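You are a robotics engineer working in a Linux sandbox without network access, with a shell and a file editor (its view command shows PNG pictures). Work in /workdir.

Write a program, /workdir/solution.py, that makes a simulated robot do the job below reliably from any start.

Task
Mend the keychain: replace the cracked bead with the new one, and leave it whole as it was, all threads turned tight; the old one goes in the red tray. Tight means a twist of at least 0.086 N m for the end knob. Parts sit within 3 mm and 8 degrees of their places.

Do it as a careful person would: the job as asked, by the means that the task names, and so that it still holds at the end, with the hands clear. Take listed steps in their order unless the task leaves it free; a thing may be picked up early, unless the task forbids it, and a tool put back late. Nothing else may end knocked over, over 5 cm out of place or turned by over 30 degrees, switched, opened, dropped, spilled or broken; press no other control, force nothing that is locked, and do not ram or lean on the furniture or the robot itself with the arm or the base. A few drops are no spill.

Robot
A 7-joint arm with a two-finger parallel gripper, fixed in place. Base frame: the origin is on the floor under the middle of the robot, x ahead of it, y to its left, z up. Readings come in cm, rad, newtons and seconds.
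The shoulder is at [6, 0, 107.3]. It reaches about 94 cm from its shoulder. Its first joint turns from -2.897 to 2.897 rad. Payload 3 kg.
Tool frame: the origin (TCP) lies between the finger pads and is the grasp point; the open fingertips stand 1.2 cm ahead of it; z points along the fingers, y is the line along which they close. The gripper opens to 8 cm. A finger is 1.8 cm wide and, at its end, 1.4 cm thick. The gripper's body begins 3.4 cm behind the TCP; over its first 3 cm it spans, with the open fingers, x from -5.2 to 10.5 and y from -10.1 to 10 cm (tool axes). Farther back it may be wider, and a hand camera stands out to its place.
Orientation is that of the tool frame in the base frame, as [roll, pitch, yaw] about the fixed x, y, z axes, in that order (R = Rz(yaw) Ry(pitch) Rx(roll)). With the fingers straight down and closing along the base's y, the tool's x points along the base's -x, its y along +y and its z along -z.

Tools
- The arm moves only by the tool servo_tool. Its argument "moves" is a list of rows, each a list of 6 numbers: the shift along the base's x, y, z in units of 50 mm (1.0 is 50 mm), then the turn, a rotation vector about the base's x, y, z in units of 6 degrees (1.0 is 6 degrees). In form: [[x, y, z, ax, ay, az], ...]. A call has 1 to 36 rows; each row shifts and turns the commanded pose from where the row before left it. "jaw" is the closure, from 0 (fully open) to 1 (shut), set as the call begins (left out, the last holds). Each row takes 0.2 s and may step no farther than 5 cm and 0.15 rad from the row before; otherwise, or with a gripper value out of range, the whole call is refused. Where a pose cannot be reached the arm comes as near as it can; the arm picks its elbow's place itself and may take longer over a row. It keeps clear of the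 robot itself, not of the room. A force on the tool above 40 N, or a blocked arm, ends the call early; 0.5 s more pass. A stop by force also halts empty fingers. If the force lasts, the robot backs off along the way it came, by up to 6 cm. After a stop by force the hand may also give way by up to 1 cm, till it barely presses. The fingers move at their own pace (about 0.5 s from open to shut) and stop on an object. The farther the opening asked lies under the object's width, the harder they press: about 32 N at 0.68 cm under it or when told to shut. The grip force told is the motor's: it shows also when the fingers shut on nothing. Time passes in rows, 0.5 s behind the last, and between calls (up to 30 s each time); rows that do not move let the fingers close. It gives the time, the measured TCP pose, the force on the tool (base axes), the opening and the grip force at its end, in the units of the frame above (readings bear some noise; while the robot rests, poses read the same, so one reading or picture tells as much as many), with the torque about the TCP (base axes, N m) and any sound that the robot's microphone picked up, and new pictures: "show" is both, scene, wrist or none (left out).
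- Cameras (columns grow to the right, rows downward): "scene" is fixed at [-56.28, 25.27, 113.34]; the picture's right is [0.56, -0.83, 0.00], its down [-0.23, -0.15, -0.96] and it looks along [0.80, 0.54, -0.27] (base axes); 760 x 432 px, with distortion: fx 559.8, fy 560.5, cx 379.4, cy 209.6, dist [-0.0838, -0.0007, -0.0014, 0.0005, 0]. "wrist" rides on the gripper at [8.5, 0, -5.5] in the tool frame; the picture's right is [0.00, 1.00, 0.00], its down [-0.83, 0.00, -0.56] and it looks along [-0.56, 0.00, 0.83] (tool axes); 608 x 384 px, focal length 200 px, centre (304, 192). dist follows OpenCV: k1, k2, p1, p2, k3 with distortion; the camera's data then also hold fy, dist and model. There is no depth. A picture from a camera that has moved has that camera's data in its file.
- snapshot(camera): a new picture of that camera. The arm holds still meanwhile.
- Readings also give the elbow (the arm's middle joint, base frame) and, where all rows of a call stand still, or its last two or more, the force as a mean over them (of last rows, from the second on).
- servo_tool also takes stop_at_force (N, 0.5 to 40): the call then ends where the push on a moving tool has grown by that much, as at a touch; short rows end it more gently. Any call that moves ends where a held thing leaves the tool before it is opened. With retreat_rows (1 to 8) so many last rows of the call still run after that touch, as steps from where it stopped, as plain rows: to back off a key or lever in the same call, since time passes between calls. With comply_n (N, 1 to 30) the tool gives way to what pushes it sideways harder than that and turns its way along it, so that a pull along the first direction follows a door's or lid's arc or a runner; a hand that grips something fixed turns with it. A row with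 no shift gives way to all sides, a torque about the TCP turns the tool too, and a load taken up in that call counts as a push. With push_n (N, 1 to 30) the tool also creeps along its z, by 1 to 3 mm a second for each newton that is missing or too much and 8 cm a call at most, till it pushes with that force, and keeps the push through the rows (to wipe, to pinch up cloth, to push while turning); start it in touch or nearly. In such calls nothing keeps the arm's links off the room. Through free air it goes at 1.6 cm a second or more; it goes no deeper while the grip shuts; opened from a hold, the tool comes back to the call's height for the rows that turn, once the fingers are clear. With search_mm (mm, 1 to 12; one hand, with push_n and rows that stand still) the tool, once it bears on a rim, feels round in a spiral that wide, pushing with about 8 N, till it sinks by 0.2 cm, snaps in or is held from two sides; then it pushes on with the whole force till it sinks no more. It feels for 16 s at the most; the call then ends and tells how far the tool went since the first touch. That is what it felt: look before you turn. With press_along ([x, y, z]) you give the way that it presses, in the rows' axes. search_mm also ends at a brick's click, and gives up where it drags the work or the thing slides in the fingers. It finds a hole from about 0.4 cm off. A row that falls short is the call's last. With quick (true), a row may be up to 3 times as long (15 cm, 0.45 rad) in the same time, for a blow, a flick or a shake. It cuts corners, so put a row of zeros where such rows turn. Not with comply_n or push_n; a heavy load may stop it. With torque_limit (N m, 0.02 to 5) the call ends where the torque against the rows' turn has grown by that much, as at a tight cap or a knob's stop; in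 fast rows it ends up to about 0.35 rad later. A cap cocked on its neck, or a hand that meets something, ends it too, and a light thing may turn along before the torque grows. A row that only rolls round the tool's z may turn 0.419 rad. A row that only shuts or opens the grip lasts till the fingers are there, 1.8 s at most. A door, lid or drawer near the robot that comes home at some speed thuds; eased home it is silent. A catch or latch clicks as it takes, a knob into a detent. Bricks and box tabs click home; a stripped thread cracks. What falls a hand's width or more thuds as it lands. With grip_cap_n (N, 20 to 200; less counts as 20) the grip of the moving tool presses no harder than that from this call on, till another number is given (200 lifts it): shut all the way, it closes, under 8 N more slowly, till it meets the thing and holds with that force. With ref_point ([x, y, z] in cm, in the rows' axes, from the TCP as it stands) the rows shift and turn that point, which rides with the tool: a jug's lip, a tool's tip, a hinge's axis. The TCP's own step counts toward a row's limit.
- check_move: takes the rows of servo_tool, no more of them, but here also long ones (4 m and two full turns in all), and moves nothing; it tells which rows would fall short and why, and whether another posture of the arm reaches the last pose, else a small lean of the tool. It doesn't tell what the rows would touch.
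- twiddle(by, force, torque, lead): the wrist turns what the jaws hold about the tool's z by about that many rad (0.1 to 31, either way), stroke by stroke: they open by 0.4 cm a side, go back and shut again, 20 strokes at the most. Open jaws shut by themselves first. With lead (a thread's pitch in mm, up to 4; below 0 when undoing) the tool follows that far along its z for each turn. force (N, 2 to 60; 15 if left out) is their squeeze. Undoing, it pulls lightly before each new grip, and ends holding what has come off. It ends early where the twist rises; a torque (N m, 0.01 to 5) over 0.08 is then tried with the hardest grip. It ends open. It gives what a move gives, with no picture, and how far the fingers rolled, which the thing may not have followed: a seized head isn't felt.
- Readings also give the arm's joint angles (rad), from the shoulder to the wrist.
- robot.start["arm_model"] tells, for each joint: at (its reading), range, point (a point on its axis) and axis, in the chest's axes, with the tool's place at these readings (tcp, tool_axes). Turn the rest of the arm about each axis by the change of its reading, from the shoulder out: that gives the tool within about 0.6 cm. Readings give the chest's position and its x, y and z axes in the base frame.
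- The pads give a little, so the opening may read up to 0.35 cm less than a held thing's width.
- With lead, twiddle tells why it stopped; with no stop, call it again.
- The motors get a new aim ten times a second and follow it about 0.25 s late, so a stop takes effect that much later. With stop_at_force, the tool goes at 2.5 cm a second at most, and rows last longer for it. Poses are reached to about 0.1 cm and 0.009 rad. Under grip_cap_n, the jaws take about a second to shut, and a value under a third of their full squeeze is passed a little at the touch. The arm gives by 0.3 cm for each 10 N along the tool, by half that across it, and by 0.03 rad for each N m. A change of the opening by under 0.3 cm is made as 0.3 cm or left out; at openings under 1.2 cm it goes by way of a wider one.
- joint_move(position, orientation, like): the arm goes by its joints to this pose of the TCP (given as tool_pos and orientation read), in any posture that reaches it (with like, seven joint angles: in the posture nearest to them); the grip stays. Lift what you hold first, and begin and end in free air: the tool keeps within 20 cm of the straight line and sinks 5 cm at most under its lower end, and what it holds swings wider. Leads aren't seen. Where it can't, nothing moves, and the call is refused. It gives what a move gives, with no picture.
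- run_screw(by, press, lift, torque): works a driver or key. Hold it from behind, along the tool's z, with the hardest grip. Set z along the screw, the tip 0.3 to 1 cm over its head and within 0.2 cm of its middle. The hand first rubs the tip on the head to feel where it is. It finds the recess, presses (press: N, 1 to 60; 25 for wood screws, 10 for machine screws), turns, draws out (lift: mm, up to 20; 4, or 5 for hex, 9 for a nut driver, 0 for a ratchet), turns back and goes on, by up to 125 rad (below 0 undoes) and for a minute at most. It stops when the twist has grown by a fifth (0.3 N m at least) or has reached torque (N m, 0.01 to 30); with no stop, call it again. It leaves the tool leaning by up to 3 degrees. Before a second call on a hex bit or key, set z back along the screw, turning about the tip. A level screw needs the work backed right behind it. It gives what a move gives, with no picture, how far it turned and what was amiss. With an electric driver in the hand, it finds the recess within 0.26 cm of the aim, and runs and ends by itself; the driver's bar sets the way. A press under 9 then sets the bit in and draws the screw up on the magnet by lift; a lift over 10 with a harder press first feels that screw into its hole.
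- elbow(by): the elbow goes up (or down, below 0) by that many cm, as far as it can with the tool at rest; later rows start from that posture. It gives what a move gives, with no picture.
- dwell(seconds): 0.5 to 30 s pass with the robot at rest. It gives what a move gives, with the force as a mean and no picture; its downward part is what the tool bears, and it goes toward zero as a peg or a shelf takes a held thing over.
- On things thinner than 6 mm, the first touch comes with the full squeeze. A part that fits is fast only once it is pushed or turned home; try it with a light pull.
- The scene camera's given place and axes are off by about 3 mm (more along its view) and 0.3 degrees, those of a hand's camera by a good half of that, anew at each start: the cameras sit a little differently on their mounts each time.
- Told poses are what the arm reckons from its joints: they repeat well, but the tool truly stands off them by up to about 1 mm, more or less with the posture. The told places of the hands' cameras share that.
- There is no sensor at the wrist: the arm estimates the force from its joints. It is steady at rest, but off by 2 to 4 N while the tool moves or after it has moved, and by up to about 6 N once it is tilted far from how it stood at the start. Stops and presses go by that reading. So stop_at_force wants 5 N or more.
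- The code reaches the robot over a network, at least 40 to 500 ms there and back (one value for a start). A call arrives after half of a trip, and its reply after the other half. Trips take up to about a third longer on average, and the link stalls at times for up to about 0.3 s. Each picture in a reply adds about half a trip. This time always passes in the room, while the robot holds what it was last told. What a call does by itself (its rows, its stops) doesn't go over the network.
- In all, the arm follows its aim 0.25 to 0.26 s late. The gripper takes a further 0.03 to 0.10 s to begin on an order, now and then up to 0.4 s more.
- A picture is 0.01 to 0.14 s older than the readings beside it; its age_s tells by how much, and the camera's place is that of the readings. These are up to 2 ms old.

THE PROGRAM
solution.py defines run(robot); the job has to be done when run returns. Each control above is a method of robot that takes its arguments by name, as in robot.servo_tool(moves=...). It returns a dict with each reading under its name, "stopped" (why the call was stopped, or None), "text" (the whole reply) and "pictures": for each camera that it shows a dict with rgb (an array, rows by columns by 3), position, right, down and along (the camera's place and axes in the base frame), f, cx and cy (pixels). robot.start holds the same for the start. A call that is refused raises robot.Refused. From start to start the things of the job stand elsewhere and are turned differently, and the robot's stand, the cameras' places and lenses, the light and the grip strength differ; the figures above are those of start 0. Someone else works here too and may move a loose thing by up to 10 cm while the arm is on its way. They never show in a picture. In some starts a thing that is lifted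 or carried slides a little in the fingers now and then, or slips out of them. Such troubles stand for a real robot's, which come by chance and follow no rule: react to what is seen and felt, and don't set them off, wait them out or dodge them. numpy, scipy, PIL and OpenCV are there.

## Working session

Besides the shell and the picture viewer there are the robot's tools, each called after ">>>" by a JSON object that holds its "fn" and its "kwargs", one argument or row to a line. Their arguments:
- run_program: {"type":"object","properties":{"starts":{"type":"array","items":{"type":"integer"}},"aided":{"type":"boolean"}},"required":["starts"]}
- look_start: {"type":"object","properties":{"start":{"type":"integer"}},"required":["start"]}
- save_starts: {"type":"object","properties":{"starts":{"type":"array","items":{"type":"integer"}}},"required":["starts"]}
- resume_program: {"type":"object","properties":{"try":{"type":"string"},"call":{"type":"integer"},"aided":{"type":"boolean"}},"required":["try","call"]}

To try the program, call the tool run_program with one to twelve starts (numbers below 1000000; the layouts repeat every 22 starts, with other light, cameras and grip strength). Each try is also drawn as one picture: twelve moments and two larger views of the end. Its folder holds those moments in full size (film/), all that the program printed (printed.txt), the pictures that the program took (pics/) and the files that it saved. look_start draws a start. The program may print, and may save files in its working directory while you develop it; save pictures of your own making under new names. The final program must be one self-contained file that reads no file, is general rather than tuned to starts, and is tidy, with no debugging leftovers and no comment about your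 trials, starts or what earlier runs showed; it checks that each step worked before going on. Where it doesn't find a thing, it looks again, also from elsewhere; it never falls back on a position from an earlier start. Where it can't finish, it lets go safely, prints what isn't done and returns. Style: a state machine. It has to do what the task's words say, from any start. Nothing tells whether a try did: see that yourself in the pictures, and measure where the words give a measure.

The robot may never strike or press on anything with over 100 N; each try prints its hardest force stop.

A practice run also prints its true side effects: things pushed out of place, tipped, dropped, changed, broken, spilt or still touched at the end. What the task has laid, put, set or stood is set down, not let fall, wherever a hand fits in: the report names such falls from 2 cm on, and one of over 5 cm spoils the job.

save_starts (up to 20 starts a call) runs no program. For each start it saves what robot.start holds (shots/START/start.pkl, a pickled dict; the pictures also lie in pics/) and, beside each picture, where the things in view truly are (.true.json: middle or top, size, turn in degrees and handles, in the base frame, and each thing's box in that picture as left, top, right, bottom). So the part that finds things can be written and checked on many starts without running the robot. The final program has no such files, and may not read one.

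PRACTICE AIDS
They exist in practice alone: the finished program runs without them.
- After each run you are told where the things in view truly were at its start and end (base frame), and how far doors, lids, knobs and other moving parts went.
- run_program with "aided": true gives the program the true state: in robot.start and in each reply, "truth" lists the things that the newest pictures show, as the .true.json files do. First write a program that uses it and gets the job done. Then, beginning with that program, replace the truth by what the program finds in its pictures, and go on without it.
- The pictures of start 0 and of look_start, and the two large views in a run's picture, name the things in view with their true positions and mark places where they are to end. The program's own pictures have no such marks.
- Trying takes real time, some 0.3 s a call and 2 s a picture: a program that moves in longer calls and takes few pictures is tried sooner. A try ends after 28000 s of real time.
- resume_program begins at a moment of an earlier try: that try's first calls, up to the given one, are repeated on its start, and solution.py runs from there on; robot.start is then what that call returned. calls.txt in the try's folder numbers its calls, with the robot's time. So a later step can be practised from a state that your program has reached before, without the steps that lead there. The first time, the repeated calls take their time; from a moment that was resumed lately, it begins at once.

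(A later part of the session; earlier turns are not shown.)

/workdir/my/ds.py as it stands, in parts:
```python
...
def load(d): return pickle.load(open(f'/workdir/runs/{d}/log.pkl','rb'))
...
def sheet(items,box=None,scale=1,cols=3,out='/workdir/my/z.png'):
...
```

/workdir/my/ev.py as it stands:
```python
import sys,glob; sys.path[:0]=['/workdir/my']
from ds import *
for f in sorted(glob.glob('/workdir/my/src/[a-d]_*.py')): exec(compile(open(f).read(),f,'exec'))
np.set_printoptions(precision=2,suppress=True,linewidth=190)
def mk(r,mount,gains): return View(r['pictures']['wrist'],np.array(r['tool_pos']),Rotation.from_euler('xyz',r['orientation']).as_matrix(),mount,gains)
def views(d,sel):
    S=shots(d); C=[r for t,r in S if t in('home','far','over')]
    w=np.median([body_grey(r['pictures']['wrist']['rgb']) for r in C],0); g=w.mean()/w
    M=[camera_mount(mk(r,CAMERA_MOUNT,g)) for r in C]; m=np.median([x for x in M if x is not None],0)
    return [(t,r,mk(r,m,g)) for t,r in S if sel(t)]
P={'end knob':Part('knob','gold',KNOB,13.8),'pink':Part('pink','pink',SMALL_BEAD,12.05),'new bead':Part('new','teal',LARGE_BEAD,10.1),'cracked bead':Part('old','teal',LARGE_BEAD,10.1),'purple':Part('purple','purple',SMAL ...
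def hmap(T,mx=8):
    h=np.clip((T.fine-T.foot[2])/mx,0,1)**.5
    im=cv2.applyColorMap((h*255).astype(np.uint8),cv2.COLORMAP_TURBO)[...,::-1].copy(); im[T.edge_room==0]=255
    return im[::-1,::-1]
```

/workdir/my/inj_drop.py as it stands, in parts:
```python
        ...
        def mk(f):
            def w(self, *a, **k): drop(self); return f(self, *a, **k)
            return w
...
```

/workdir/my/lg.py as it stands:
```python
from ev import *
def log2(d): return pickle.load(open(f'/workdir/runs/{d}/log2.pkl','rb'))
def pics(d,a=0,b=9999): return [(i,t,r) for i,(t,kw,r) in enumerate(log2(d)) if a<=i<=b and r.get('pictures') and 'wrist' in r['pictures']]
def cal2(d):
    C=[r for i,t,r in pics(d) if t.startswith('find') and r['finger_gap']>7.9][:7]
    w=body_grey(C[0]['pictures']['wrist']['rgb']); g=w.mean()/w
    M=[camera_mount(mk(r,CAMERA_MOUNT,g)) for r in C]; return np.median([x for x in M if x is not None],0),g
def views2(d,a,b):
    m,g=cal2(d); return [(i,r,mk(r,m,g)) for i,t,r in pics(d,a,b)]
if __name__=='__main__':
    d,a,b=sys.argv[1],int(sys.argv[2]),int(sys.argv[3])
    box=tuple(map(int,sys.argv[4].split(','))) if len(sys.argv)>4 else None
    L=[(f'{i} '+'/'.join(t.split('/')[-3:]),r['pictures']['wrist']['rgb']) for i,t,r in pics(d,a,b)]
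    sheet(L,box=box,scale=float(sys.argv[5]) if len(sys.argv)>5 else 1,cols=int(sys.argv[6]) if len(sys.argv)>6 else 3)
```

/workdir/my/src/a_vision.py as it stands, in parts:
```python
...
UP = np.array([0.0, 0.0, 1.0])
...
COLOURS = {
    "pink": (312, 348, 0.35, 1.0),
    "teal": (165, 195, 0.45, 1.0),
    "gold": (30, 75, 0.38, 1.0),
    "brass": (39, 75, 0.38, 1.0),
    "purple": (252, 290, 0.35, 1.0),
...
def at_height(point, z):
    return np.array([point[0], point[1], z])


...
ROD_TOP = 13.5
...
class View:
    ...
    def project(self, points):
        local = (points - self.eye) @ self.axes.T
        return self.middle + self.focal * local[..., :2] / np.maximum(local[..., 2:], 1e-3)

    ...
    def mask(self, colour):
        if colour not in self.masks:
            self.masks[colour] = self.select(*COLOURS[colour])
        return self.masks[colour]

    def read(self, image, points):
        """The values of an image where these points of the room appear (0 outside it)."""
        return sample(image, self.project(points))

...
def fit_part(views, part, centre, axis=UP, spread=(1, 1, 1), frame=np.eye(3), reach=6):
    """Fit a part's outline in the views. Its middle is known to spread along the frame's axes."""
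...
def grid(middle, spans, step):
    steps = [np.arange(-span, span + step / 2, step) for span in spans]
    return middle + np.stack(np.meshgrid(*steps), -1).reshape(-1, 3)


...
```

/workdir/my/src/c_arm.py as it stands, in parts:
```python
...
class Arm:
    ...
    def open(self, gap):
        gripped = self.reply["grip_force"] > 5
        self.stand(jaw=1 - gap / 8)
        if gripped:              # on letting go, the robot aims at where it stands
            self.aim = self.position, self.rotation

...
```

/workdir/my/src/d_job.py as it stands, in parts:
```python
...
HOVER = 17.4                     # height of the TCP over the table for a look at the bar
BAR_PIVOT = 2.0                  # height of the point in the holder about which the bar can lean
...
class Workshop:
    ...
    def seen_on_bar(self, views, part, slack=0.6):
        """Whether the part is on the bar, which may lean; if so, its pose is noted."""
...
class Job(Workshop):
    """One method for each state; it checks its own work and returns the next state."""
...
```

```bash
cd /workdir; cat runs/026_start15/notes.txt | cut -c1-190 | grep -v "check_hold\|seen_on_bar\|let_go\|free_spot\|pull" | head -150
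```

```text
[19 27] survey ()
[31 45] find => UNSCREW
[109 159] unscrew => PARK_KNOB
[110 163]   ! park_knob/park/set_aside/travel stopped in row 15: the held thing left the tool; the commanded pose is [] 
[110 163] >> Trying to put the end knob aside: stopped in row 15: the held thing left the tool; the commanded pose is now the measured one
[120 179] examine end knob at [ 9.99 65.07 75.33] -> [ 8.96 65.89 74.84] tilt 0 | err [ 0.06 -0.11 -0.06] tilt 0 yaw -60.0
[120 179] park_knob => PARK_PINK
[132 199] take pink bead [0.03 0.   0.41] [ 0.  0. -1.] gap 1.9
[142 214] park_pink => SCRAP
[154 235] take cracked bead [ 0.04 -0.    0.46] [ 0. -0. -1.] gap 2.47
[158 245] INJECT drop cracked bead any [-13.96 -12.19   0.  ] -0.45
[163 249] >> Trying to put the cracked bead in the red tray: injected
[174 270] examine cracked bead at [-11.85  59.4   75.33] -> [-11.65  60.41  75.1 ] tilt 0 | err [0.05 0.01 0.  ] tilt 0 yaw -11.0
[174 270] best_grasp [0.  0.  0.4] turn -0.05 pitch 0.00 gap 3.9 room 6.0
[179 283] take cracked bead [0.06 0.   0.29] [-0.  0. -1.] gap 2.41
[182 296] INJECT drop cracked bead any [ 4.52 -1.29  0.  ] -0.45
[187 302] >> Trying to put the cracked bead in the red tray: injected
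[196 318] examine cracked bead at [ 6.62 70.27 75.33] -> [ 6.64 71.12 76.21] tilt 58 | err [ 0.04 -0.08 -0.09] tilt 60 yaw 68.0
[196 318] best_grasp [0.19 0.14 0.45] turn 2.20 pitch -0.48 gap 3.9 room 0.4
[201 331] >> Trying to put the cracked bead in the red tray: the fingers met something beside the cracked bead
[218 364] examine cracked bead at [ 6.64 71.12 75.33] -> [ 6.67 71.15 76.25] tilt 58 | err [ 0.07 -0.05 -0.05] tilt 60 yaw 68.0
[218 364] best_grasp [0.55 0.09 0.42] turn 1.76 pitch -0.48 gap 3.9 room 1.2
[224 376] take cracked bead [-0.33 -0.    0.58] [ 0.47 -0.28 -0.84] gap 2.52
[225 378]   ! scrap/pick_up/rise/move stopped in row 7: the held thing left the tool; the commanded pose is  [] 
[225 378] >> Trying to put the cracked bead in the red tray: stopped in row 7: the held thing left the tool; the commanded pose is now the measured one
[239 400] examine cracked bead at [ 6.61 71.11 75.33] -> [ 5.28 80.09 75.24] tilt 58 | err [-0.02 -0.01 -0.06] tilt 60 yaw 43.0
[239 400] best_grasp [ 0.02 -0.06  0.39] turn 0.25 pitch -0.16 gap 3.9 room 1.4
[244 411] take cracked bead [ 0.05 -0.    0.4 ] [-0.88  0.25 -0.4 ] gap 2.52
[246 418]   ! scrap/travel stopped in row 23: the held thing left the tool; the commanded pose is [] 
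[246 418] >> Trying to put the cracked bead in the red tray: stopped in row 23: the held thing left the tool; the commanded pose is now the measured one
[260 443] examine cracked bead at [18.84 72.23 75.33] -> [21.55 67.63 75.63] tilt 45 | err [-0.05 -0.07 -0.07] tilt 120 yaw 132.0
[260 443] scrap => THREAD_NEW
[268 456] bar_tip [ 0.06  0.   13.48]
[277 476] examine new bead at [-15.4   64.9   75.33] -> [-15.43  64.89  75.7 ] tilt 0 | err [ 0.07 -0.01 -0.  ] tilt 0 yaw -3.0
[277 476] best_grasp [0.  0.  0.4] turn -0.05 pitch 0.00 gap 3.9 room 7.2
[282 488] take new bead [0.17 0.   0.45] [ 0. -0. -1.] gap 2.38
[283 489]   ! thread_new/thread/fetch_upright/pick_up/rise/move stopped in row 4: the held thing left the tool; the commanded pose is  [] 
[283 489] >> Trying to thread the new bead: stopped in row 4: the held thing left the tool; the commanded pose is now the measured one
[294 504] bar_tip [ 0.04  0.   13.48]
[303 523] examine new bead at [-15.38  65.02  75.33] -> [-15.47  64.82  75.69] tilt 0 | err [ 0.03 -0.08 -0.01] tilt 0 yaw -1.0
[303 523] best_grasp [0.  0.  0.4] turn 0.40 pitch 0.00 gap 3.9 room 6.9
[308 533] take new bead [-0.08  0.    0.38] [ 0. -0. -1.] gap 2.47
[311 540] INJECT drop new bead any [-14.78  -9.26   0.  ] 0.0
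[316 545] >> Trying to thread the new bead: injected
[326 560] bar_tip [ 0.05  0.   13.49]
[335 580] examine new bead at [-12.56  62.23  75.33] -> [-10.6   63.64  75.15] tilt 90 | err [ 0.   -0.06 -0.05] tilt 90 yaw -109.0
[335 580] best_grasp [-0.26  0.13  0.33] turn 0.85 pitch 0.72 gap 3.9 room 7.8
[340 592] take new bead [-0.01 -0.    0.4 ] [ 0.75 -0.04  0.66] gap 2.52
[356 628] examine new bead at [-5.33 61.08 75.33] -> [-5.13 60.2  75.1 ] tilt 0 | err [ 0.07 -0.1   0.  ] tilt 180 yaw -110.0
[356 628] best_grasp [0.  0.  0.4] turn -0.05 pitch 0.00 gap 3.9 room 5.7
[361 640] take new bead [-0.03  0.    0.36] [-0. -0. -1.] gap 2.45
[364 650] INJECT drop new bead near [6.96 0.28 0.  ] -0.45
[369 654] >> Trying to thread the new bead: injected
[379 668] bar_tip [ 0.05 -0.   13.48]
[388 686] examine new bead at [ 8.96 71.65 75.33] -> [ 9.   71.39 75.08] tilt 0 | err [ 0.   -0.11 -0.02] tilt 180 yaw -7.0
[388 686] best_grasp [ 0.36 -0.    0.35] turn 1.61 pitch -0.16 gap 3.9 room 1.6
[393 696] take new bead [-0.31 -0.    0.5 ] [-0.16 -0.   -0.99] gap 2.41
[396 706] INJECT drop new bead near [ 1.49 -5.65  0.  ] -0.45
[401 712] >> Trying to thread the new bead: injected
[411 726] bar_tip [ 0.04  0.01 13.48]
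[420 744] examine new bead at [ 3.77 66.2  75.33] -> [ 4.7  66.96 75.37] tilt 45 | err [ 0.1  -0.14 -0.03] tilt 132 yaw -104.0
[420 744] best_grasp [0.24 0.09 0.75] turn -1.25 pitch 0.72 gap 3.9 room 0.5
[425 756] >> Trying to thread the new bead: the fingers met something beside the new bead
[435 772] bar_tip [ 0.05 -0.01 13.49]
[444 791] examine new bead at [ 4.7  66.96 75.33] -> [ 4.69 66.97 75.35] tilt 45 | err [ 0.09 -0.13 -0.05] tilt 132 yaw -104.0
[444 791] best_grasp [ 0.26 -0.03  0.62] turn 1.45 pitch -0.40 gap 3.9 room 0.9
[449 807] >> Trying to thread the new bead: the fingers met something beside the new bead
[459 822] bar_tip [ 0.07  0.01 13.49]
[468 839] examine new bead at [ 4.69 66.97 75.33] -> [ 4.69 66.97 75.36] tilt 45 | err [ 0.09 -0.13 -0.04] tilt 132 yaw -104.0
[468 839] best_grasp [-0.17 -0.51  0.5 ] turn 2.80 pitch 0.40 gap 3.9 room 1.0
[475 855] take new bead [ 0.26 -0.    0.82] [ 0.8   0.42 -0.42] gap 2.5
[491 887] examine new bead at [ 6.76 60.75 75.33] -> [ 5.94 60.35 75.11] tilt 0 | err [ 0.04 -0.05  0.01] tilt 180 yaw -112.0
[491 887] best_grasp [0.  0.  0.4] turn -0.05 pitch 0.00 gap 3.9 room 5.0
[496 898] take new bead [-0.02 -0.    0.39] [-0. -0. -1.] gap 2.48
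[501 908] offer depth 0.84
[504 914] thread_new => THREAD_NEW
[511 925] thread_new => THREAD_PINK
[518 934] bar_tip [ 0.05  0.01 13.48]
[527 952] examine pink bead at [-7.51 63.93 75.33] -> [-7.44 64.03 74.84] tilt 0 | err [ 0.06 -0.07  0.04] tilt 0 yaw -17.0
[527 952] best_grasp [0.  0.  0.4] turn -0.20 pitch 0.00 gap 3.4 room 2.9
[532 964] take pink bead [ 0.05 -0.    0.42] [ 0. -0. -1.] gap 1.84
[535 975] INJECT drop pink bead any [14.36  7.11  0.  ] -0.45
[540 980] >> Trying to thread the pink bead: injected
[550 994] bar_tip [ 0.04  0.01 13.48]
[559 1013] examine pink bead at [16.36 78.79 75.33] -> [16.29 78.79 74.8 ] tilt 0 | err [-0.01 -0.01  0.  ] tilt 0 yaw 37.0
[559 1013] best_grasp [-0.01 -0.04  0.45] turn -0.05 pitch -0.08 gap 3.4 room 5.0
[564 1025] take pink bead [-0.02 -0.    0.4 ] [-0.08  0.   -1.  ] gap 1.85
[567 1032] INJECT drop pink bead any [ 22.28 -11.54   0.  ] -0.45
[572 1037] >> Trying to thread the pink bead: injected
[582 1052] bar_tip [ 0.02  0.02 13.48]
[591 1072] examine pink bead at [24.1  59.81 75.33] -> [22.75 59.37 74.95] tilt 58 | err [-0.05 -0.03 -0.05] tilt 59 yaw 123.0
[591 1072] best_grasp [-0.26 -0.05  0.51] turn -1.10 pitch -0.48 gap 3.4 room 10.4
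[597 1087] take pink bead [-0.22  0.    0.67] [ 0.51 -0.01 -0.86] gap 1.9
[613 1118] examine pink bead at [16.68 61.21 75.33] -> [16.63 61.17 74.86] tilt 0 | err [ 0.03 -0.13  0.06] tilt 0 yaw 166.0
[613 1118] best_grasp [0.  0.  0.4] turn -0.05 pitch 0.00 gap 3.4 room 6.0
[618 1129] take pink bead [0.02 0.   0.35] [ 0. -0. -1.] gap 1.9
[621 1139] INJECT drop pink bead near [ 1.41 -5.53  0.  ] -0.45
[626 1146] >> Trying to thread the pink bead: injected
[636 1159] bar_tip [ 0.05  0.02 13.48]
[645 1178] examine pink bead at [ 3.69 66.11 75.33] -> [ 2.93 66.71 74.97] tilt 58 | err [ 0.03 -0.09 -0.03] tilt 59 yaw 137.0
[645 1178] best_grasp [-0.   -0.26  0.49] turn -0.05 pitch -0.48 gap 3.4 room 1.1
[651 1191] take pink bead [-0.05 -0.    0.57] [-0.24  0.85 -0.47] gap 2.02
[667 1224] examine pink bead at [11.47 63.96 75.33] -> [11.54 63.89 74.96] tilt 58 | err [ 0.04 -0.11 -0.04] tilt 59 yaw 155.0
[667 1224] best_grasp [-0.1  -0.01  0.4 ] turn -1.40 pitch -0.24 gap 3.4 room 1.9
[673 1239] take pink bead [ 0.14 -0.    0.4 ] [ 0.69 -0.1  -0.72] gap 1.9
[689 1268] examine pink bead at [15.79 60.23 75.33] -> [15.44 60.06 74.82] tilt 0 | err [ 0.04 -0.04  0.02] tilt 0 yaw 162.0
[689 1268] best_grasp [0.  0.  0.4] turn -0.05 pitch 0.00 gap 3.4 room 6.1
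[694 1280] take pink bead [-0.01  0.    0.42] [-0.  0. -1.] gap 1.89
[699 1291] offer depth 0.76
[702 1295] thread_pink => THREAD_PINK
[709 1306] thread_pink => SCREW_ON
[716 1315] bar_tip [ 0.06  0.02 13.49]
[725 1334] examine end knob at [ 8.96 65.89 75.33] -> [ 9.04 65.87 74.87] tilt 0 | err [ 0.04 -0.03 -0.03] tilt 0 yaw -60.0
[725 1334] best_grasp [0.  0.  0.4] turn 0.25 pitch 0.00 gap 3.3 room 2.4
[730 1346] take end knob [0.08 0.   0.37] [-0.  0. -1.] gap 1.94
[733 1355] INJECT drop end knob any [-1.47 -4.62  0.  ] -0.45
[738 1360] >> Trying to start the end knob on its thread: injected
[748 1374] bar_tip [ 0.07  0.03 13.49]
[757 1392] examine end knob at [ 0.62 67.   75.33] no
[758 1395] >> Trying to start the end knob on its thread: the arm fell short of its aim
[768 1410] >> Trying to start the end knob on its thread: the bar's tip is not to be seen
[777 1421] bar_tip [ 0.06 -0.01 13.51]
[790 1449] examine end knob at [ 0.62 67.   75.33] no
[799 1464] survey (False,)
[821 1520] examine end knob at [-2.23 73.69 75.33] no
[835 1551] examine end knob at [ 2.15 71.93 75.33] -> [ 0.74 67.09 74.86] tilt 0 | err [ 0.04 -0.11 -0.04] tilt 0 yaw -95.0
[835 1551] best_grasp [-0.04 -0.31  0.6 ] turn -0.20 pitch -0.48 gap 3.3 room 0.9
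[842 1563] take end knob [ 0.22 -0.    1.02] [-0.46  0.   -0.89] gap 1.85
[858 1594] examine end knob at [-7.51 63.97 75.33] -> [-7.5  63.96 74.84] tilt 0 | err [ 0.1  -0.04 -0.06] tilt 0 yaw -105.0
[858 1594] best_grasp [0.  0.  0.4] turn -0.20 pitch 0.00 gap 3.3 room 2.9
[863 1605] take end knob [-0.07 -0.    0.37] [ 0.   -0.01 -1.  ] gap 1.94
[867 1619] INJECT drop end knob any [15.45  7.72  0.  ] 0.7
[872 1624] >> Trying to start the end knob on its thread: injected
[882 1640] bar_tip [ 0.06  0.01 13.49]
[891 1657] examine end knob at [17.46 79.3  75.33] -> [17.5  79.19 75.04] tilt 45 | err [-0.   -0.11 -0.06] tilt 46 yaw 56.0
[891 1657] best_grasp [-0.02 -0.12  0.38] turn -0.05 pitch -0.32 gap 3.3 room 1.4
[896 1669] take end knob [-0.03 -0.    0.46] [ 0.45  0.05 -0.89] gap 1.94
[912 1700] examine end knob at [34.01 73.19 75.33] -> [33.96 73.18 74.84] tilt 0 | err [ 0.06 -0.02 -0.06] tilt 0 yaw 160.0
[912 1700] best_grasp [0.  0.  0.4] turn -0.05 pitch 0.00 gap 3.3 room 20.2
[917 1710] take end knob [0.   0.   0.33] [ 0. -0. -1.] gap 1.94
[920 1719] INJECT drop end knob any [12.97  9.81  0.  ] -0.45
[925 1724] >> Trying to start the end knob on its thread: injected
[935 1739] bar_tip [ 1.24  2.43 13.5 ]
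[944 1756] examine end knob at [15.17 81.45 75.33] -> [14.96 81.86 74.82] tilt 0 | err [ 0.06 -0.04 -0.08] tilt 0 yaw -161.0
[944 1756] best_grasp [ 0.02 -0.13  0.55] turn 0.25 pitch -0.24 gap 3.3 room 3.7
[949 1769] take end knob [-0.01 -0.    0.64] [-0.24 -0.   -0.97] gap 1.87
[967 1803] examine end knob at [11.44 63.97 75.33] -> [11.43 64.01 74.87] tilt 0 | err [ 0.03 -0.09 -0.03] tilt 0 yaw -129.0
[967 1803] best_grasp [0.  0.  0.4] turn -0.05 pitch 0.00 gap 3.3 room 1.6
[972 1816] take end knob [ 0.03 -0.    0.38] [-0.  0. -1.] gap 1.89
[974 1820]   ! screw_on/w/drop/travel stopped in row 10: the held thing left the tool; the commanded pose is [] 
```

```bash
cd /workdir/my; cat > t19.py <<'EOF'
from lg import *
import re
out=[]
for d in ['025_start0','025_start3','025_start7','026_start15','026_start29','026_start33','026_start35']:
    L=log2(d); m,g=cal2(d)
    P_=[(i,t,r) for i,(t,kw,r) in enumerate(L) if r.get('pictures') and 'wrist' in r['pictures'] and 'look_at_bar' in t]
    groups=[P_[k:k+3] for k in range(0,len(P_)-2,3)]
    foot=None; n=0
    for G in groups:
        t=G[0][1]
        if not re.match(r'(thread_new/thread|thread_pink/thread|screw_on)/look_at_bar',t): continue
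        V=[mk(r,m,g) for i,t,r in G]
        foot=at_height(G[1][2]['tool_pos'],G[1][2]['tool_pos'][2]-HOVER)
        out.append((d,G[0][0],t.split('/')[0],V,foot,G[1][2].get('truth')))
        n+=1
    print(d,n)
for o in out:
    for v in o[3]: v.masks={}
pickle.dump([(d,i,t,[dict(v.__dict__) for v in V],f,tr_) for d,i,t,V,f,tr_ in out[:400]],open('/tmp/tips.pkl','wb'))
print(out[0][5])
EOF
python t19.py; ls -la /tmp/tips.pkl
```

```text
bash:  4895 Killed                     python t19.py
ls: cannot access '/tmp/tips.pkl': No such file or directory
```

```bash
cd /workdir/my; free -g | head -2; nproc; df -h /workdir /tmp | cat; cat > t19.py <<'EOF'
from lg import *
import re,lg
out=[]
for d in sys.argv[1:]:
    L=log2(d); lg.log2=lambda d_,L=L:L
    m,g=cal2(d)
    P_=[(i,t,r) for i,(t,kw,r) in enumerate(L) if r.get('pictures') and 'wrist' in r['pictures'] and 'look_at_bar' in t]
    groups=[P_[k:k+3] for k in range(0,len(P_)-2,3)]
    cnt=Counter()
    for G in groups:
        t=G[0][1]
        if not re.match(r'(thread_new/thread|thread_pink/thread|screw_on)/look_at_bar',t): continue
        cnt[t]+=1
        if cnt[t]>7: continue
        foot=at_height(G[1][2]['tool_pos'],G[1][2]['tool_pos'][2]-HOVER)
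        out.append((d,G[0][0],t.split('/')[0],[r for i,t,r in G],m,g,foot))
    pickle.dump(out,open(f'/tmp/tips_{d}.pkl','wb')); print(d,len(out))
EOF
for d in 025_start0 025_start3 025_start7 026_start15 026_start29 026_start33 026_start35; do python t19.py $d; done; ls -la /tmp/tips*
```

```text
               total        used        free      shared  buff/cache   available
Mem:               3           0           3           0           0           3
2
Filesystem      Size  Used Avail Use% Mounted on
/dev/vda        252G  5.3G   76G   7% /
/dev/vda        252G  5.3G   76G   7% /
025_start0 10
025_start3 6
025_start7 5
026_start15 19
026_start29 17
026_start33 17
026_start35 21
-rw-r--r-- 1 agent agent 21113162 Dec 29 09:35 /tmp/tips_025_start0.pkl
-rw-r--r-- 1 agent agent 12667932 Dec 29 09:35 /tmp/tips_025_start3.pkl
-rw-r--r-- 1 agent agent 10556544 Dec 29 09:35 /tmp/tips_025_start7.pkl
-rw-r--r-- 1 agent agent 40115119 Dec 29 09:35 /tmp/tips_026_start15.pkl
-rw-r--r-- 1 agent agent 35892628 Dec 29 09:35 /tmp/tips_026_start29.pkl
-rw-r--r-- 1 agent agent 35892475 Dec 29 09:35 /tmp/tips_026_start33.pkl
-rw-r--r-- 1 agent agent 44337923 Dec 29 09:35 /tmp/tips_026_start35.pkl
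```

```bash
cd /workdir/my; cat > t20.py <<'EOF'
from ev import *
items=[]
for f in ['025_start0','026_start15','026_start29','026_start33','026_start35']:
    T=pickle.load(open(f'/tmp/tips_{f}.pkl','rb')); seen=set()
    for d,i,t,R,m,g,foot in T:
        if t in seen: continue
        seen.add(t)
        for r in R[:2]:
            v=mk(r,m,g); p=v.project(foot+12*UP).astype(int)
            items.append((f'{d[4:]} {i}',r['pictures']['wrist']['rgb'][p[1]-55:p[1]+55,p[0]-55:p[0]+55]))
sheet(items,scale=2,cols=6)
EOF
python t20.py
```

```text
(no output)
```

View /workdir/my/z.png

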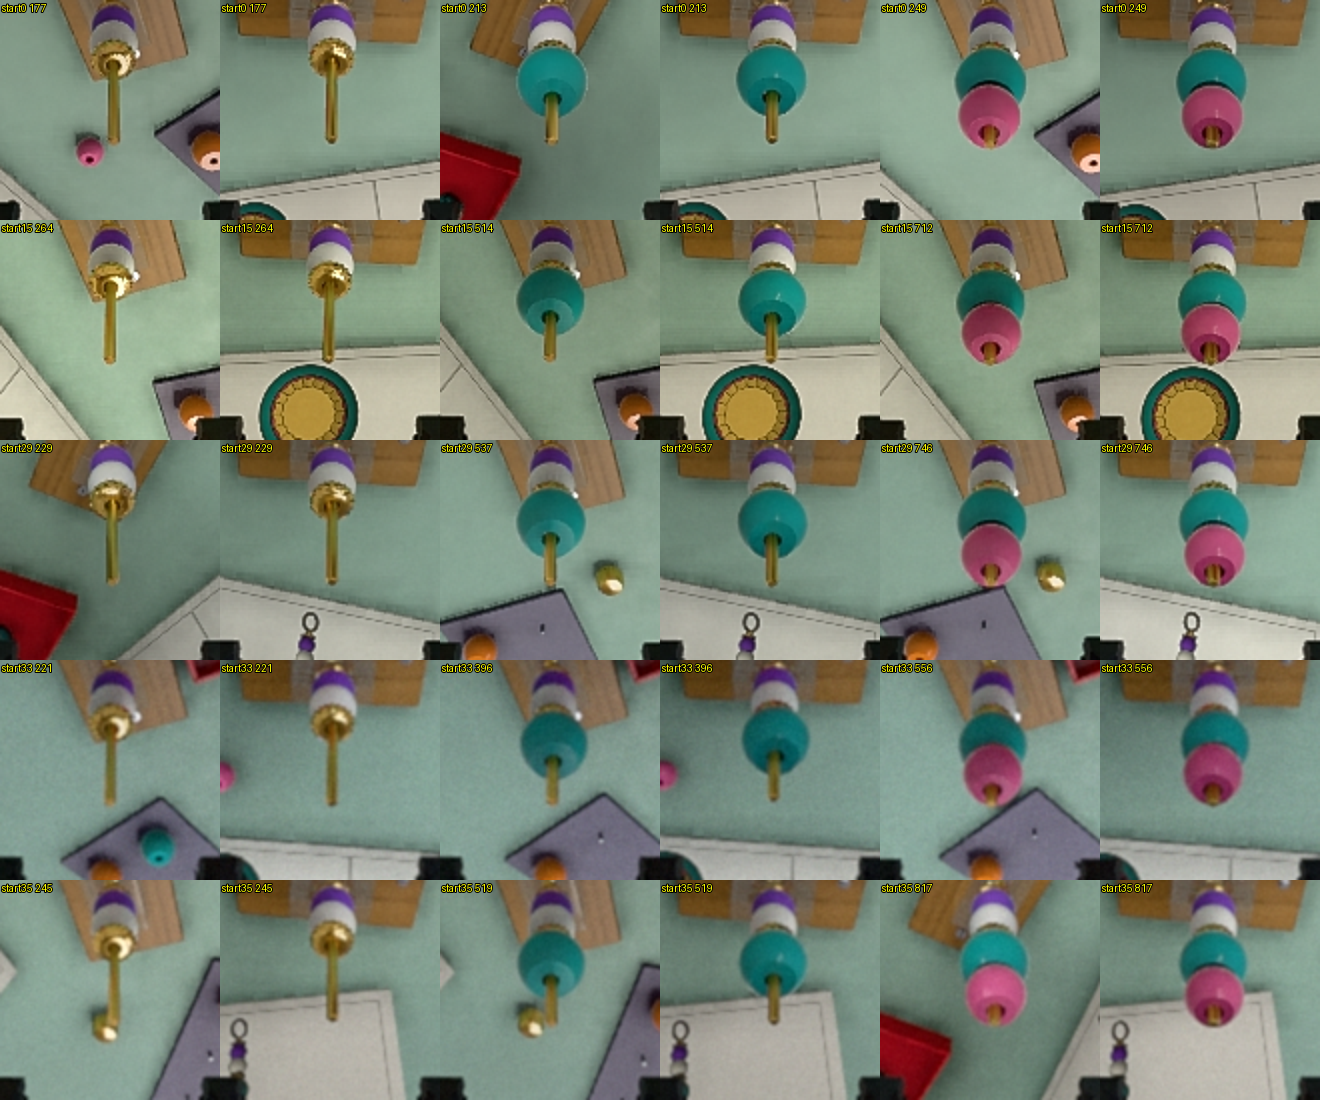

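```bash
cd /workdir/my; cat > t21.py <<'EOF'
from ev import *
COLOURS['rod']=(15,75,0.3,1.0)
class FR:
    start={'finger_gap':8,'tool_pos':[0,0,0],'orientation':[0,0,0]}
def bar_tip(self,views,below):
    pivot=self.foot+BAR_PIVOT*UP
    if below and self.seen_on_bar(views,below):
        span,lowest=0.3,below.seat+below.half_height+0.2
        pred=pivot+(ROD_TOP-BAR_PIVOT)*self.bar_axis
    else:
        span,lowest=2.5,10.5; pred=self.foot+ROD_TOP*UP
    tips=grid(pred,(span,span,0),0.05)
    shares=(np.linspace(lowest,ROD_TOP-0.15,8)-BAR_PIVOT)/(ROD_TOP-BAR_PIVOT)
    lines=pivot+shares[:,None]*(tips-pivot)[:,None]
    votes=np.array([v.read(cv2.GaussianBlur(v.mask('rod'),(0,0),2),lines).mean(1) for v in views])
    sc=votes.prod(0)**(1/3); k=sc.argmax()
    s=fit_part(views,self.rod,tips[k],spread=(0.1,0.1,0.02),reach=3)
    return pred-self.foot,tips[k]-self.foot,round(sc[k],2),s.centre-self.foot,round(s.score,2)
for f in sorted(glob.glob('/tmp/tips_*.pkl')):
    for d,i,t,R,m,g,foot in pickle.load(open(f,'rb')):
        J=Job(FR); J.foot=foot; J.rod.colour='rod'
        V=[mk(r,m,g) for r in R]
        want={'thread_new':J.new,'thread_pink':J.pink,'screw_on':J.knob}[t]
        if J.seen_on_bar(V,want): continue
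        print(d[4:],i,t[-4:],*bar_tip(J,V,{'thread_new':None,'thread_pink':J.new,'screw_on':J.pink}[t]))
EOF
python t21.py
```

```text
start0 177 _new [ 0.   0.  13.5] [-0.   -0.05 13.5 ] 0.84 [-0.01 -0.04 13.49] 0.81
start0 213 pink [ 0.01  0.01 13.5 ] [ 0.01  0.01 13.5 ] 0.74 [-0.01 -0.   13.48] 0.81
start0 249 w_on [-0.04  0.08 13.5 ] [-0.04  0.03 13.5 ] 0.82 [-0.04  0.03 13.49] 0.81
start0 309 w_on [-0.04  0.08 13.5 ] [-0.04  0.03 13.5 ] 0.83 [-0.01  0.03 13.49] 0.76
start0 330 w_on [-0.01  0.01 13.5 ] [-0.01 -0.04 13.5 ] 0.82 [ 0.02 -0.04 13.49] 0.78
start0 349 w_on [-0.1   0.08 13.5 ] [-0.1   0.03 13.5 ] 0.8 [-0.09  0.02 13.48] 0.78
start0 368 w_on [-0.04  0.05 13.5 ] [-0.04  0.   13.5 ] 0.82 [-0.03 -0.   13.49] 0.86
start0 387 w_on [ 0.04  0.   13.5 ] [ 0.04 -0.05 13.5 ] 0.82 [ 0.04 -0.04 13.5 ] 0.81
start3 181 _new [ 0.   0.  13.5] [-0.05 -0.   13.5 ] 0.79 [-0.06  0.   13.49] 0.82
start3 217 pink [-0.14  0.04 13.5 ] [-0.09  0.04 13.5 ] 0.65 [-0.07  0.03 13.48] 0.81
start3 253 w_on [-0.01  0.11 13.5 ] [-0.01  0.11 13.5 ] 0.79 [ 0.01  0.09 13.48] 0.94
start3 262 w_on [-0.05  0.07 13.5 ] [-0.05  0.07 13.5 ] 0.78 [-0.03  0.05 13.49] 0.87
start7 233 _new [ 0.   0.  13.5] [ 0.05 -0.   13.5 ] 0.75 [ 0.05  0.02 13.5 ] 0.81
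start7 269 pink [ 0.14  0.09 13.5 ] [ 0.09  0.04 13.5 ] 0.71 [ 0.09  0.04 13.51] 0.74
start7 307 w_on [ 0.05  0.08 13.5 ] [-0.    0.03 13.5 ] 0.8 [-0.    0.04 13.48] 0.83
start15 264 _new [ 0.   0.  13.5] [ 0.1 -0.  13.5] 0.82 [ 0.07  0.02 13.49] 0.81
start15 290 _new [ 0.   0.  13.5] [-0.    0.05 13.5 ] 0.81 [-0.01  0.05 13.48] 0.79
start15 322 _new [ 0.   0.  13.5] [ 0.05 -0.05 13.5 ] 0.82 [ 0.03 -0.04 13.5 ] 0.8
start15 375 _new [ 0.   0.  13.5] [ 0.05 -0.   13.5 ] 0.8 [ 0.03 -0.01 13.48] 0.81
start15 407 _new [ 0.   0.  13.5] [ 0.15  0.05 13.5 ] 0.82 [ 0.13  0.03 13.47] 0.81
start15 431 _new [ 0.   0.  13.5] [ 0.05 -0.   13.5 ] 0.81 [ 0.03 -0.   13.49] 0.81
start15 455 _new [ 0.   0.  13.5] [ 0.05 -0.05 13.5 ] 0.82 [ 0.06 -0.03 13.5 ] 0.79
start15 514 pink [-0.    0.11 13.5 ] [ 0.05  0.06 13.5 ] 0.75 [ 0.03  0.05 13.47] 0.81
start15 546 pink [-0.05  0.01 13.5 ] [ 0.    0.01 13.5 ] 0.74 [-0.   -0.01 13.48] 0.8
start15 578 pink [-0.02 -0.01 13.5 ] [ 0.03 -0.01 13.5 ] 0.73 [ 0.02 -0.02 13.49] 0.81
start15 632 pink [-0.03  0.04 13.5 ] [ 0.02  0.04 13.5 ] 0.75 [ 0.01  0.01 13.48] 0.81
start15 712 w_on [ 0.09 -0.01 13.5 ] [ 0.09  0.04 13.5 ] 0.83 [ 0.05  0.02 13.51] 0.82
start15 744 w_on [ 0.1  -0.09 13.5 ] [ 0.05 -0.04 13.5 ] 0.81 [ 0.07 -0.05 13.49] 0.75
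start15 764 w_on [ 0.13 -0.09 13.5 ] [ 0.08 -0.04 13.5 ] 0.82 [ 0.07 -0.05 13.5 ] 0.73
start15 773 w_on [ 0.15 -0.09 13.5 ] [ 0.1  -0.04 13.5 ] 0.82 [ 0.1  -0.05 13.5 ] 0.78
start15 878 w_on [ 0.02 -0.11 13.5 ] [ 0.02 -0.11 13.5 ] 0.81 [ 0.01 -0.08 13.48] 0.78
start15 931 w_on [ 0.09 -0.13 13.5 ] [ 0.04 -0.08 13.5 ] 0.81 [ 0.06 -0.08 13.49] 0.78
start15 981 w_on [ 0.09 -0.01 13.5 ] [ 0.04 -0.01 13.5 ] 0.8 [ 0.05  0.02 13.48] 0.78
start29 229 _new [ 0.   0.  13.5] [-0.  -0.  13.5] 0.81 [-0.03  0.02 13.48] 0.81
start29 262 _new [ 0.   0.  13.5] [-0.1   0.05 13.5 ] 0.82 [-0.1   0.04 13.49] 0.7
start29 337 _new [ 0.   0.  13.5] [-0.05 -0.   13.5 ] 0.82 [-0.04  0.02 13.49] 0.81
start29 390 _new [ 0.   0.  13.5] [-0.  -0.  13.5] 0.81 [-0.01 -0.01 13.48] 0.74
start29 422 _new [ 0.   0.  13.5] [ 0.05 -0.05 13.5 ] 0.82 [ 0.04 -0.02 13.5 ] 0.81
start29 469 _new [ 0.   0.  13.5] [-0.  -0.  13.5] 0.81 [-0.01  0.   13.49] 0.81
start29 501 _new [ 0.   0.  13.5] [-0.05 -0.05 13.5 ] 0.83 [-0.05 -0.02 13.48] 0.82
start29 537 pink [-0.02  0.06 13.5 ] [ 0.08  0.06 13.5 ] 0.74 [ 0.03  0.06 13.5 ] 0.81
start29 569 pink [-0.08 -0.04 13.5 ] [-0.03 -0.04 13.5 ] 0.75 [-0.03 -0.03 13.47] 0.76
start29 623 pink [-0.05 -0.05 13.5 ] [-0.   -0.05 13.5 ] 0.75 [-0.   -0.02 13.49] 0.8
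start29 688 pink [-0.14 -0.09 13.5 ] [-0.04 -0.04 13.5 ] 0.73 [-0.06 -0.05 13.48] 0.76
start29 746 w_on [-0.06  0.05 13.5 ] [-0.01  0.   13.5 ] 0.84 [-0.01  0.02 13.49] 0.81
start29 779 w_on [-0.06 -0.03 13.5 ] [-0.01 -0.08 13.5 ] 0.79 [-0.04 -0.06 13.49] 0.81
start29 811 w_on [-0.11  0.02 13.5 ] [-0.06 -0.03 13.5 ] 0.81 [-0.07 -0.01 13.49] 0.81
start29 843 w_on [-0.03  0.01 13.5 ] [ 0.02 -0.04 13.5 ] 0.79 [ 0.01 -0.05 13.49] 0.73
start29 875 w_on [-0.09  0.09 13.5 ] [-0.04  0.04 13.5 ] 0.81 [-0.04  0.05 13.48] 0.74
start33 221 _new [ 0.   0.  13.5] [-0.   0.1 13.5] 0.79 [ 0.03  0.09 13.5 ] 0.83
start33 253 _new [ 0.   0.  13.5] [-0.05  0.05 13.5 ] 0.77 [-0.03  0.03 13.49] 0.76
start33 307 _new [ 0.   0.  13.5] [ 0.05  0.1  13.5 ] 0.77 [ 0.04  0.12 13.49] 0.77
start33 360 _new [ 0.   0.  13.5] [-0.05  0.1  13.5 ] 0.8 [-0.04  0.09 13.5 ] 0.82
start33 396 pink [-0.16  0.13 13.5 ] [-0.06  0.03 13.5 ] 0.73 [-0.07  0.02 13.48] 0.77
start33 429 pink [-0.12  0.18 13.5 ] [-0.07  0.08 13.5 ] 0.73 [-0.05  0.06 13.49] 0.81
start33 461 pink [-0.24  0.17 13.5 ] [-0.14  0.07 13.5 ] 0.72 [-0.14  0.06 13.49] 0.82
start33 520 pink [-0.1   0.11 13.5 ] [-0.05  0.01 13.5 ] 0.69 [-0.03  0.02 13.5 ] 0.83
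start33 556 w_on [-0.07 -0.03 13.5 ] [-0.02  0.02 13.5 ] 0.81 [-0.03  0.03 13.49] 0.85
start33 565 w_on [-0.04 -0.03 13.5 ] [ 0.01  0.02 13.5 ] 0.79 [-0.01  0.03 13.49] 0.88
start33 574 w_on [-0.08 -0.01 13.5 ] [-0.03  0.04 13.5 ] 0.77 [-0.04  0.06 13.48] 0.82
start33 583 w_on [-0.02 -0.05 13.5 ] [ 0.03  0.   13.5 ] 0.75 [-0.    0.02 13.5 ] 0.89
start33 592 w_on [-0.07  0.01 13.5 ] [-0.02  0.06 13.5 ] 0.77 [-0.05  0.07 13.5 ] 0.85
start33 601 w_on [-0.09  0.04 13.5 ] [-0.04  0.09 13.5 ] 0.79 [-0.05  0.09 13.49] 0.82
start33 610 w_on [-0.06 -0.   13.5 ] [-0.01  0.05 13.5 ] 0.78 [-0.02  0.04 13.49] 0.88
start35 245 _new [ 0.   0.  13.5] [-0.1  -0.05 13.5 ] 0.8 [-0.05 -0.03 13.48] 0.62
start35 271 _new [ 0.   0.  13.5] [-0.1 -0.  13.5] 0.79 [-0.03 -0.   13.48] 0.54
start35 303 _new [ 0.   0.  13.5] [-0.15 -0.05 13.5 ] 0.78 [-0.08 -0.06 13.49] 0.65
start35 372 _new [ 0.   0.  13.5] [-0.15  0.05 13.5 ] 0.78 [-0.09  0.02 13.49] 0.68
start35 429 _new [ 0.   0.  13.5] [-0.    0.05 13.5 ] 0.81 [ 0.03  0.06 13.5 ] 0.66
start35 483 _new [ 0.   0.  13.5] [-0.05 -0.05 13.5 ] 0.78 [ 0.   -0.04 13.5 ] 0.67
start35 519 pink [-0.04  0.12 13.5 ] [-0.04  0.07 13.5 ] 0.71 [-0.03  0.06 13.49] 0.63
start35 551 pink [-0.1   0.12 13.5 ] [-0.1   0.07 13.5 ] 0.67 [-0.08  0.06 13.5 ] 0.78
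start35 626 pink [-0.07  0.1  13.5 ] [-0.07  0.1  13.5 ] 0.7 [-0.04  0.05 13.49] 0.6
start35 651 pink [-0.05  0.16 13.5 ] [-0.05  0.11 13.5 ] 0.71 [-0.04  0.08 13.49] 0.67
start35 674 pink [-0.09  0.09 13.5 ] [-0.09  0.09 13.5 ] 0.71 [-0.08  0.05 13.49] 0.71
start35 697 pink [ 0.05  0.15 13.5 ] [ 0.05  0.1  13.5 ] 0.7 [ 0.04  0.07 13.49] 0.62
start35 729 pink [-0.11  0.03 13.5 ] [-0.11  0.03 13.5 ] 0.72 [-0.1   0.01 13.49] 0.68
start35 817 w_on [-0.01  0.14 13.5 ] [-0.01  0.09 13.5 ] 0.8 [-0.03  0.09 13.5 ] 0.88
start35 826 w_on [ 0.    0.18 13.5 ] [ 0.    0.13 13.5 ] 0.79 [-0.02  0.12 13.48] 0.92
start35 835 w_on [ 0.    0.14 13.5 ] [ 0.    0.09 13.5 ] 0.81 [-0.03  0.1  13.49] 0.88
start35 844 w_on [ 0.02  0.15 13.5 ] [ 0.02  0.1  13.5 ] 0.8 [-0.01  0.11 13.49] 0.94
start35 853 w_on [-0.02  0.11 13.5 ] [-0.07  0.06 13.5 ] 0.79 [-0.04  0.06 13.48] 0.97
start35 862 w_on [-0.06  0.12 13.5 ] [-0.11  0.07 13.5 ] 0.82 [-0.08  0.07 13.49] 0.9
start35 871 w_on [-0.05  0.08 13.5 ] [-0.05  0.03 13.5 ] 0.8 [-0.07  0.03 13.49] 0.99
```

```bash
cd /workdir; sed -n '/^\[974/,$p' runs/026_start15/notes.txt | cut -c1-170 | grep -v "check_hold\|let_go\|free_spot\|bar_tip"; echo; cat runs/026_start29/notes.txt | cut -c1-170 | grep -v "check_hold\|seen_on_bar\|let_go\|pull\|bar_tip\|injected" | sed -n 1,62p
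```

```text
[974 1820]   ! screw_on/w/drop/travel stopped in row 10: the held thing left the tool; the commanded pose is [] 
[974 1820] >> Trying to start the end knob on its thread: stopped in row 10: the held thing left the tool; the commanded pose is now the measured one
[985 1836] seen_on_bar end knob no
[1000 1874] examine end knob at [ 3.63 64.6  75.33] no
[1009 1892] survey (False,)
[1019 1914] examine end knob at [ 3.87 66.31 75.33] -> [ 3.79 66.29 74.9 ] tilt 74 | err [-0.01 -0.21 -0.1 ] tilt 90 yaw 154.0
[1019 1914] best_grasp [-0.   -0.3   0.57] turn -0.05 pitch -0.48 gap 3.3 room 1.6
[1024 1925] take end knob [0.04 0.   0.6 ] [ 0.73  0.03 -0.69] gap 2.12
[1041 1963] examine end knob at [-7.63 63.93 75.33] -> [-8.13 63.68 74.86] tilt 180 | err [ 0.07 -0.02 -0.04] tilt 180 yaw -25.0
[1041 1963] best_grasp [ 0.05 -0.31  0.6 ] turn -0.05 pitch -0.48 gap 3.3 room 4.7
[1046 1974] take end knob [ 0.08 -0.    0.6 ] [0.46 0.   0.89] gap 1.92
[1062 2010] examine end knob at [-5.23 59.06 75.33] -> [-5.49 58.85 74.91] tilt 90 | err [ 0.11 -0.05 -0.09] tilt 90 yaw 121.0
[1062 2010] best_grasp [0.27 0.1  0.55] turn 1.75 pitch -0.48 gap 3.3 room 2.1
[1067 2023] take end knob [-0.08  0.    0.66] [ 0.89 -0.06 -0.46] gap 1.96
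[1083 2054] examine end knob at [-7.61 65.   75.33] -> [-8.15 64.95 74.84] tilt 0 | err [ 0.05 -0.05 -0.06] tilt 0 yaw 121.0
[1083 2054] best_grasp [0.  0.  0.4] turn -0.20 pitch 0.00 gap 3.3 room 1.9
[1088 2062] take end knob [ 0.12 -0.    0.34] [-0. -0. -1.] gap 1.89
[1093 2076] offer depth 0.16
[1098 2082] pull [0.37 0.32]
[1101 2085] screw_on => TIGHTEN
[1108 2095] seen_on_bar end knob [ 0.04 -0.04 14.15] err [ 0.04 -0.08 -0.02] tilt 0 yaw 30.0
[1118 2235]   ! tighten the twist at the wrist rose to the torque asked for [] 8.971
[1120 2246]   ! tighten the twist at the wrist rose to the torque asked for [] 0.035
[1123 2251] before twist [-87.0, -1.0]
[1127 2257] tighten => INSPECT
[1133 2266] seen_on_bar end knob [-0.04  0.   13.79] err [ 0.06 -0.04 -0.08] tilt 0 yaw -90.0
[1133 2266] seen_on_bar pink bead [-0.03  0.03 12.03] err [ 0.06 -0.02 -0.04] tilt 0 yaw 171.0
[1133 2266] seen_on_bar new bead [-0.04  0.01 10.18] err [ 0.05 -0.03  0.02] tilt 180 yaw -109.0
[1133 2266] inspect => DONE
[1136 2272] >> The keychain is mended.

[18 25] survey ()
[31 45] find => UNSCREW
[109 153] unscrew => PARK_KNOB
[109 153] free_spot [-10.03  70.83  74.01] turn 2.20 pitch 0.00 from bar 12.0
[117 166] park_knob => PARK_PINK
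[129 186] take pink bead [ 0.04 -0.    0.35] [-0. -0. -1.] gap 1.91
[131 188] free_spot [11.39 64.03 74.01] turn 0.40 pitch -0.00 from bar 12.0
[139 201] park_pink => SCRAP
[151 221] take cracked bead [ 0.01 -0.    0.35] [ 0.   -0.01 -1.  ] gap 2.48
[155 231] INJECT drop cracked bead any [ 0.93 -7.95  0.  ] 0.0
[171 258] examine cracked bead at [ 2.93 63.58 75.41] -> [ 2.97 63.5  75.21] tilt 0 | err [-0.03 -0.1   0.11] tilt 0 yaw -8.0
[171 258] best_grasp [0.  0.  0.4] turn -0.05 pitch 0.00 gap 3.9 room 1.5
[176 269] take cracked bead [-0.04 -0.    0.41] [-0.  0. -1.] gap 2.45
[179 276] INJECT drop cracked bead any [8.84 2.12 0.  ] 0.0
[195 300] examine cracked bead at [10.77 73.61 75.41] -> [10.71 73.62 75.2 ] tilt 0 | err [-0.09  0.02  0.1 ] tilt 0 yaw 74.0
[195 300] best_grasp [0.  0.  0.4] turn -0.50 pitch 0.00 gap 3.9 room 2.0
[201 310] take cracked bead [-0.04 -0.    1.14] [ 0. -0. -1.] gap 2.45
[208 321] scrap => SCRAP
[225 355] examine cracked bead at [21.64 70.6  75.41] -> [21.67 70.62 75.57] tilt 0 | err [-0.03  0.02  0.07] tilt 0 yaw 76.0
[225 355] scrap => THREAD_NEW
[242 383] examine new bead at [-13.24  77.45  75.41] -> [-13.28  77.06  75.77] tilt 0 | err [-0.08 -0.04  0.07] tilt 0 yaw 3.0
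[242 383] best_grasp [ 0.01 -0.03  0.4 ] turn -0.05 pitch -0.08 gap 3.9 room 4.5
[247 391] take new bead [-0.01 -0.    0.43] [-0.08 -0.   -1.  ] gap 2.45
[251 403] INJECT drop new bead any [15.73 -4.21  0.  ] -0.45
[273 438] examine new bead at [17.85 67.35 75.41] no
[282 454] survey (False,)
[290 475] examine new bead at [18.86 67.8  75.41] no
[298 492] examine new bead at [21.64 70.43 75.41] no
[315 526] survey (True,)
[323 544] examine new bead at [18.85 67.84 75.41] no
[331 561] examine new bead at [21.33 70.72 75.41] no
[331 561] >> Trying to thread the new bead: the new bead is nowhere to be seen
[350 595] examine new bead at [17.85 67.35 75.41] no
[359 614] survey (False,)
[367 634] examine new bead at [18.83 67.78 75.41] -> [18.85 67.88 75.95] tilt 0 | err [-0.15 -0.02  0.45] tilt 0 yaw -71.0
[367 634] best_grasp [0.   0.   0.65] turn -0.05 pitch 0.00 gap 3.9 room 5.9
[373 646] take new bead [-0.02 -0.    1.16] [-0. -0. -1.] gap 2.34
[374 647] free_spot [11.39 64.03 74.01] turn 0.40 pitch -0.00 from bar 12.0
[377 652] >> Trying to thread the new bead: the arm fell short of its aim
[378 652] free_spot [11.39 64.03 74.01] turn 0.40 pitch -0.00 from bar 12.0
[403 691] examine new bead at [11.36 64.12 75.41] -> [11.39 64.13 76.83] tilt 0 | err [-0.01  0.03  0.03] tilt 0 yaw -36.0
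[403 691] best_grasp [0.  0.  0.4] turn -0.05 pitch 0.00 gap 3.9 room 1.6
[408 703] take new bead [ 0.02 -0.    0.41] [ 0.  0. -1.] gap 2.45
[411 712] INJECT drop new bead any [-15.67  -4.43   0.  ] 0.7
[435 749] examine new bead at [-13.48  67.24  75.41] -> [-14.17  66.39  75.19] tilt 90 | err [-0.07 -0.01 -0.01] tilt 90 yaw 133.0
[435 749] best_grasp [-0.26 -0.18  0.36] turn 1.90 pitch 0.72 gap 3.9 room 11.6
[440 760] take new bead [ 0.03 -0.    0.49] [-0.75  0.02 -0.66] gap 2.48
[441 761] free_spot [-19.73  65.27  74.01] turn 1.00 pitch -0.48 from bar 22.6
[456 793] examine new bead at [-19.77  65.3   75.41] -> [-18.85  65.59  75.1 ] tilt 0 | err [-0.05 -0.01 -0.  ] tilt 0 yaw 42.0
[456 793] best_grasp [0.  0.  0.4] turn -0.05 pitch 0.00 gap 3.9 room 9.3
[461 803] take new bead [-0.   -0.    0.49] [-0.  0. -1.] gap 2.41
[462 805]   ! thread_new/thread/fetch_upright/pick_up/rise/move stopped in row 5: the held thing left the tool; the commanded pose is  [] 
[462 805] >> Trying to thread the new bead: stopped in row 5: the held thing left the tool; the commanded pose is now the measured one
[482 838] examine new bead at [-18.96  65.52  75.41] -> [-18.98  65.42  75.11] tilt 0 | err [-0.08  0.02  0.01] tilt 0 yaw 35.0
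[482 838] best_grasp [0.  0.  0.4] turn 0.40 pitch 0.00 gap 3.9 room 10.2
[487 850] take new bead [ 0.08 -0.    0.39] [ 0. -0. -1.] gap 2.45
[490 856] INJECT drop new bead any [-9.67 -4.79  0.  ] 0.0
[514 892] examine new bead at [-7.69 66.71 75.41] -> [-7.87 66.7  75.15] tilt 0 | err [-0.07  0.    0.05] tilt 0 yaw 49.0
[514 892] best_grasp [0.  0.  0.4] turn -0.35 pitch 0.00 gap 3.9 room 1.7
[519 904] take new bead [0.  0.  0.4] [ 0.  0. -1.] gap 2.38
[524 914] offer depth 0.75
[527 921] thread_new => THREAD_NEW
```

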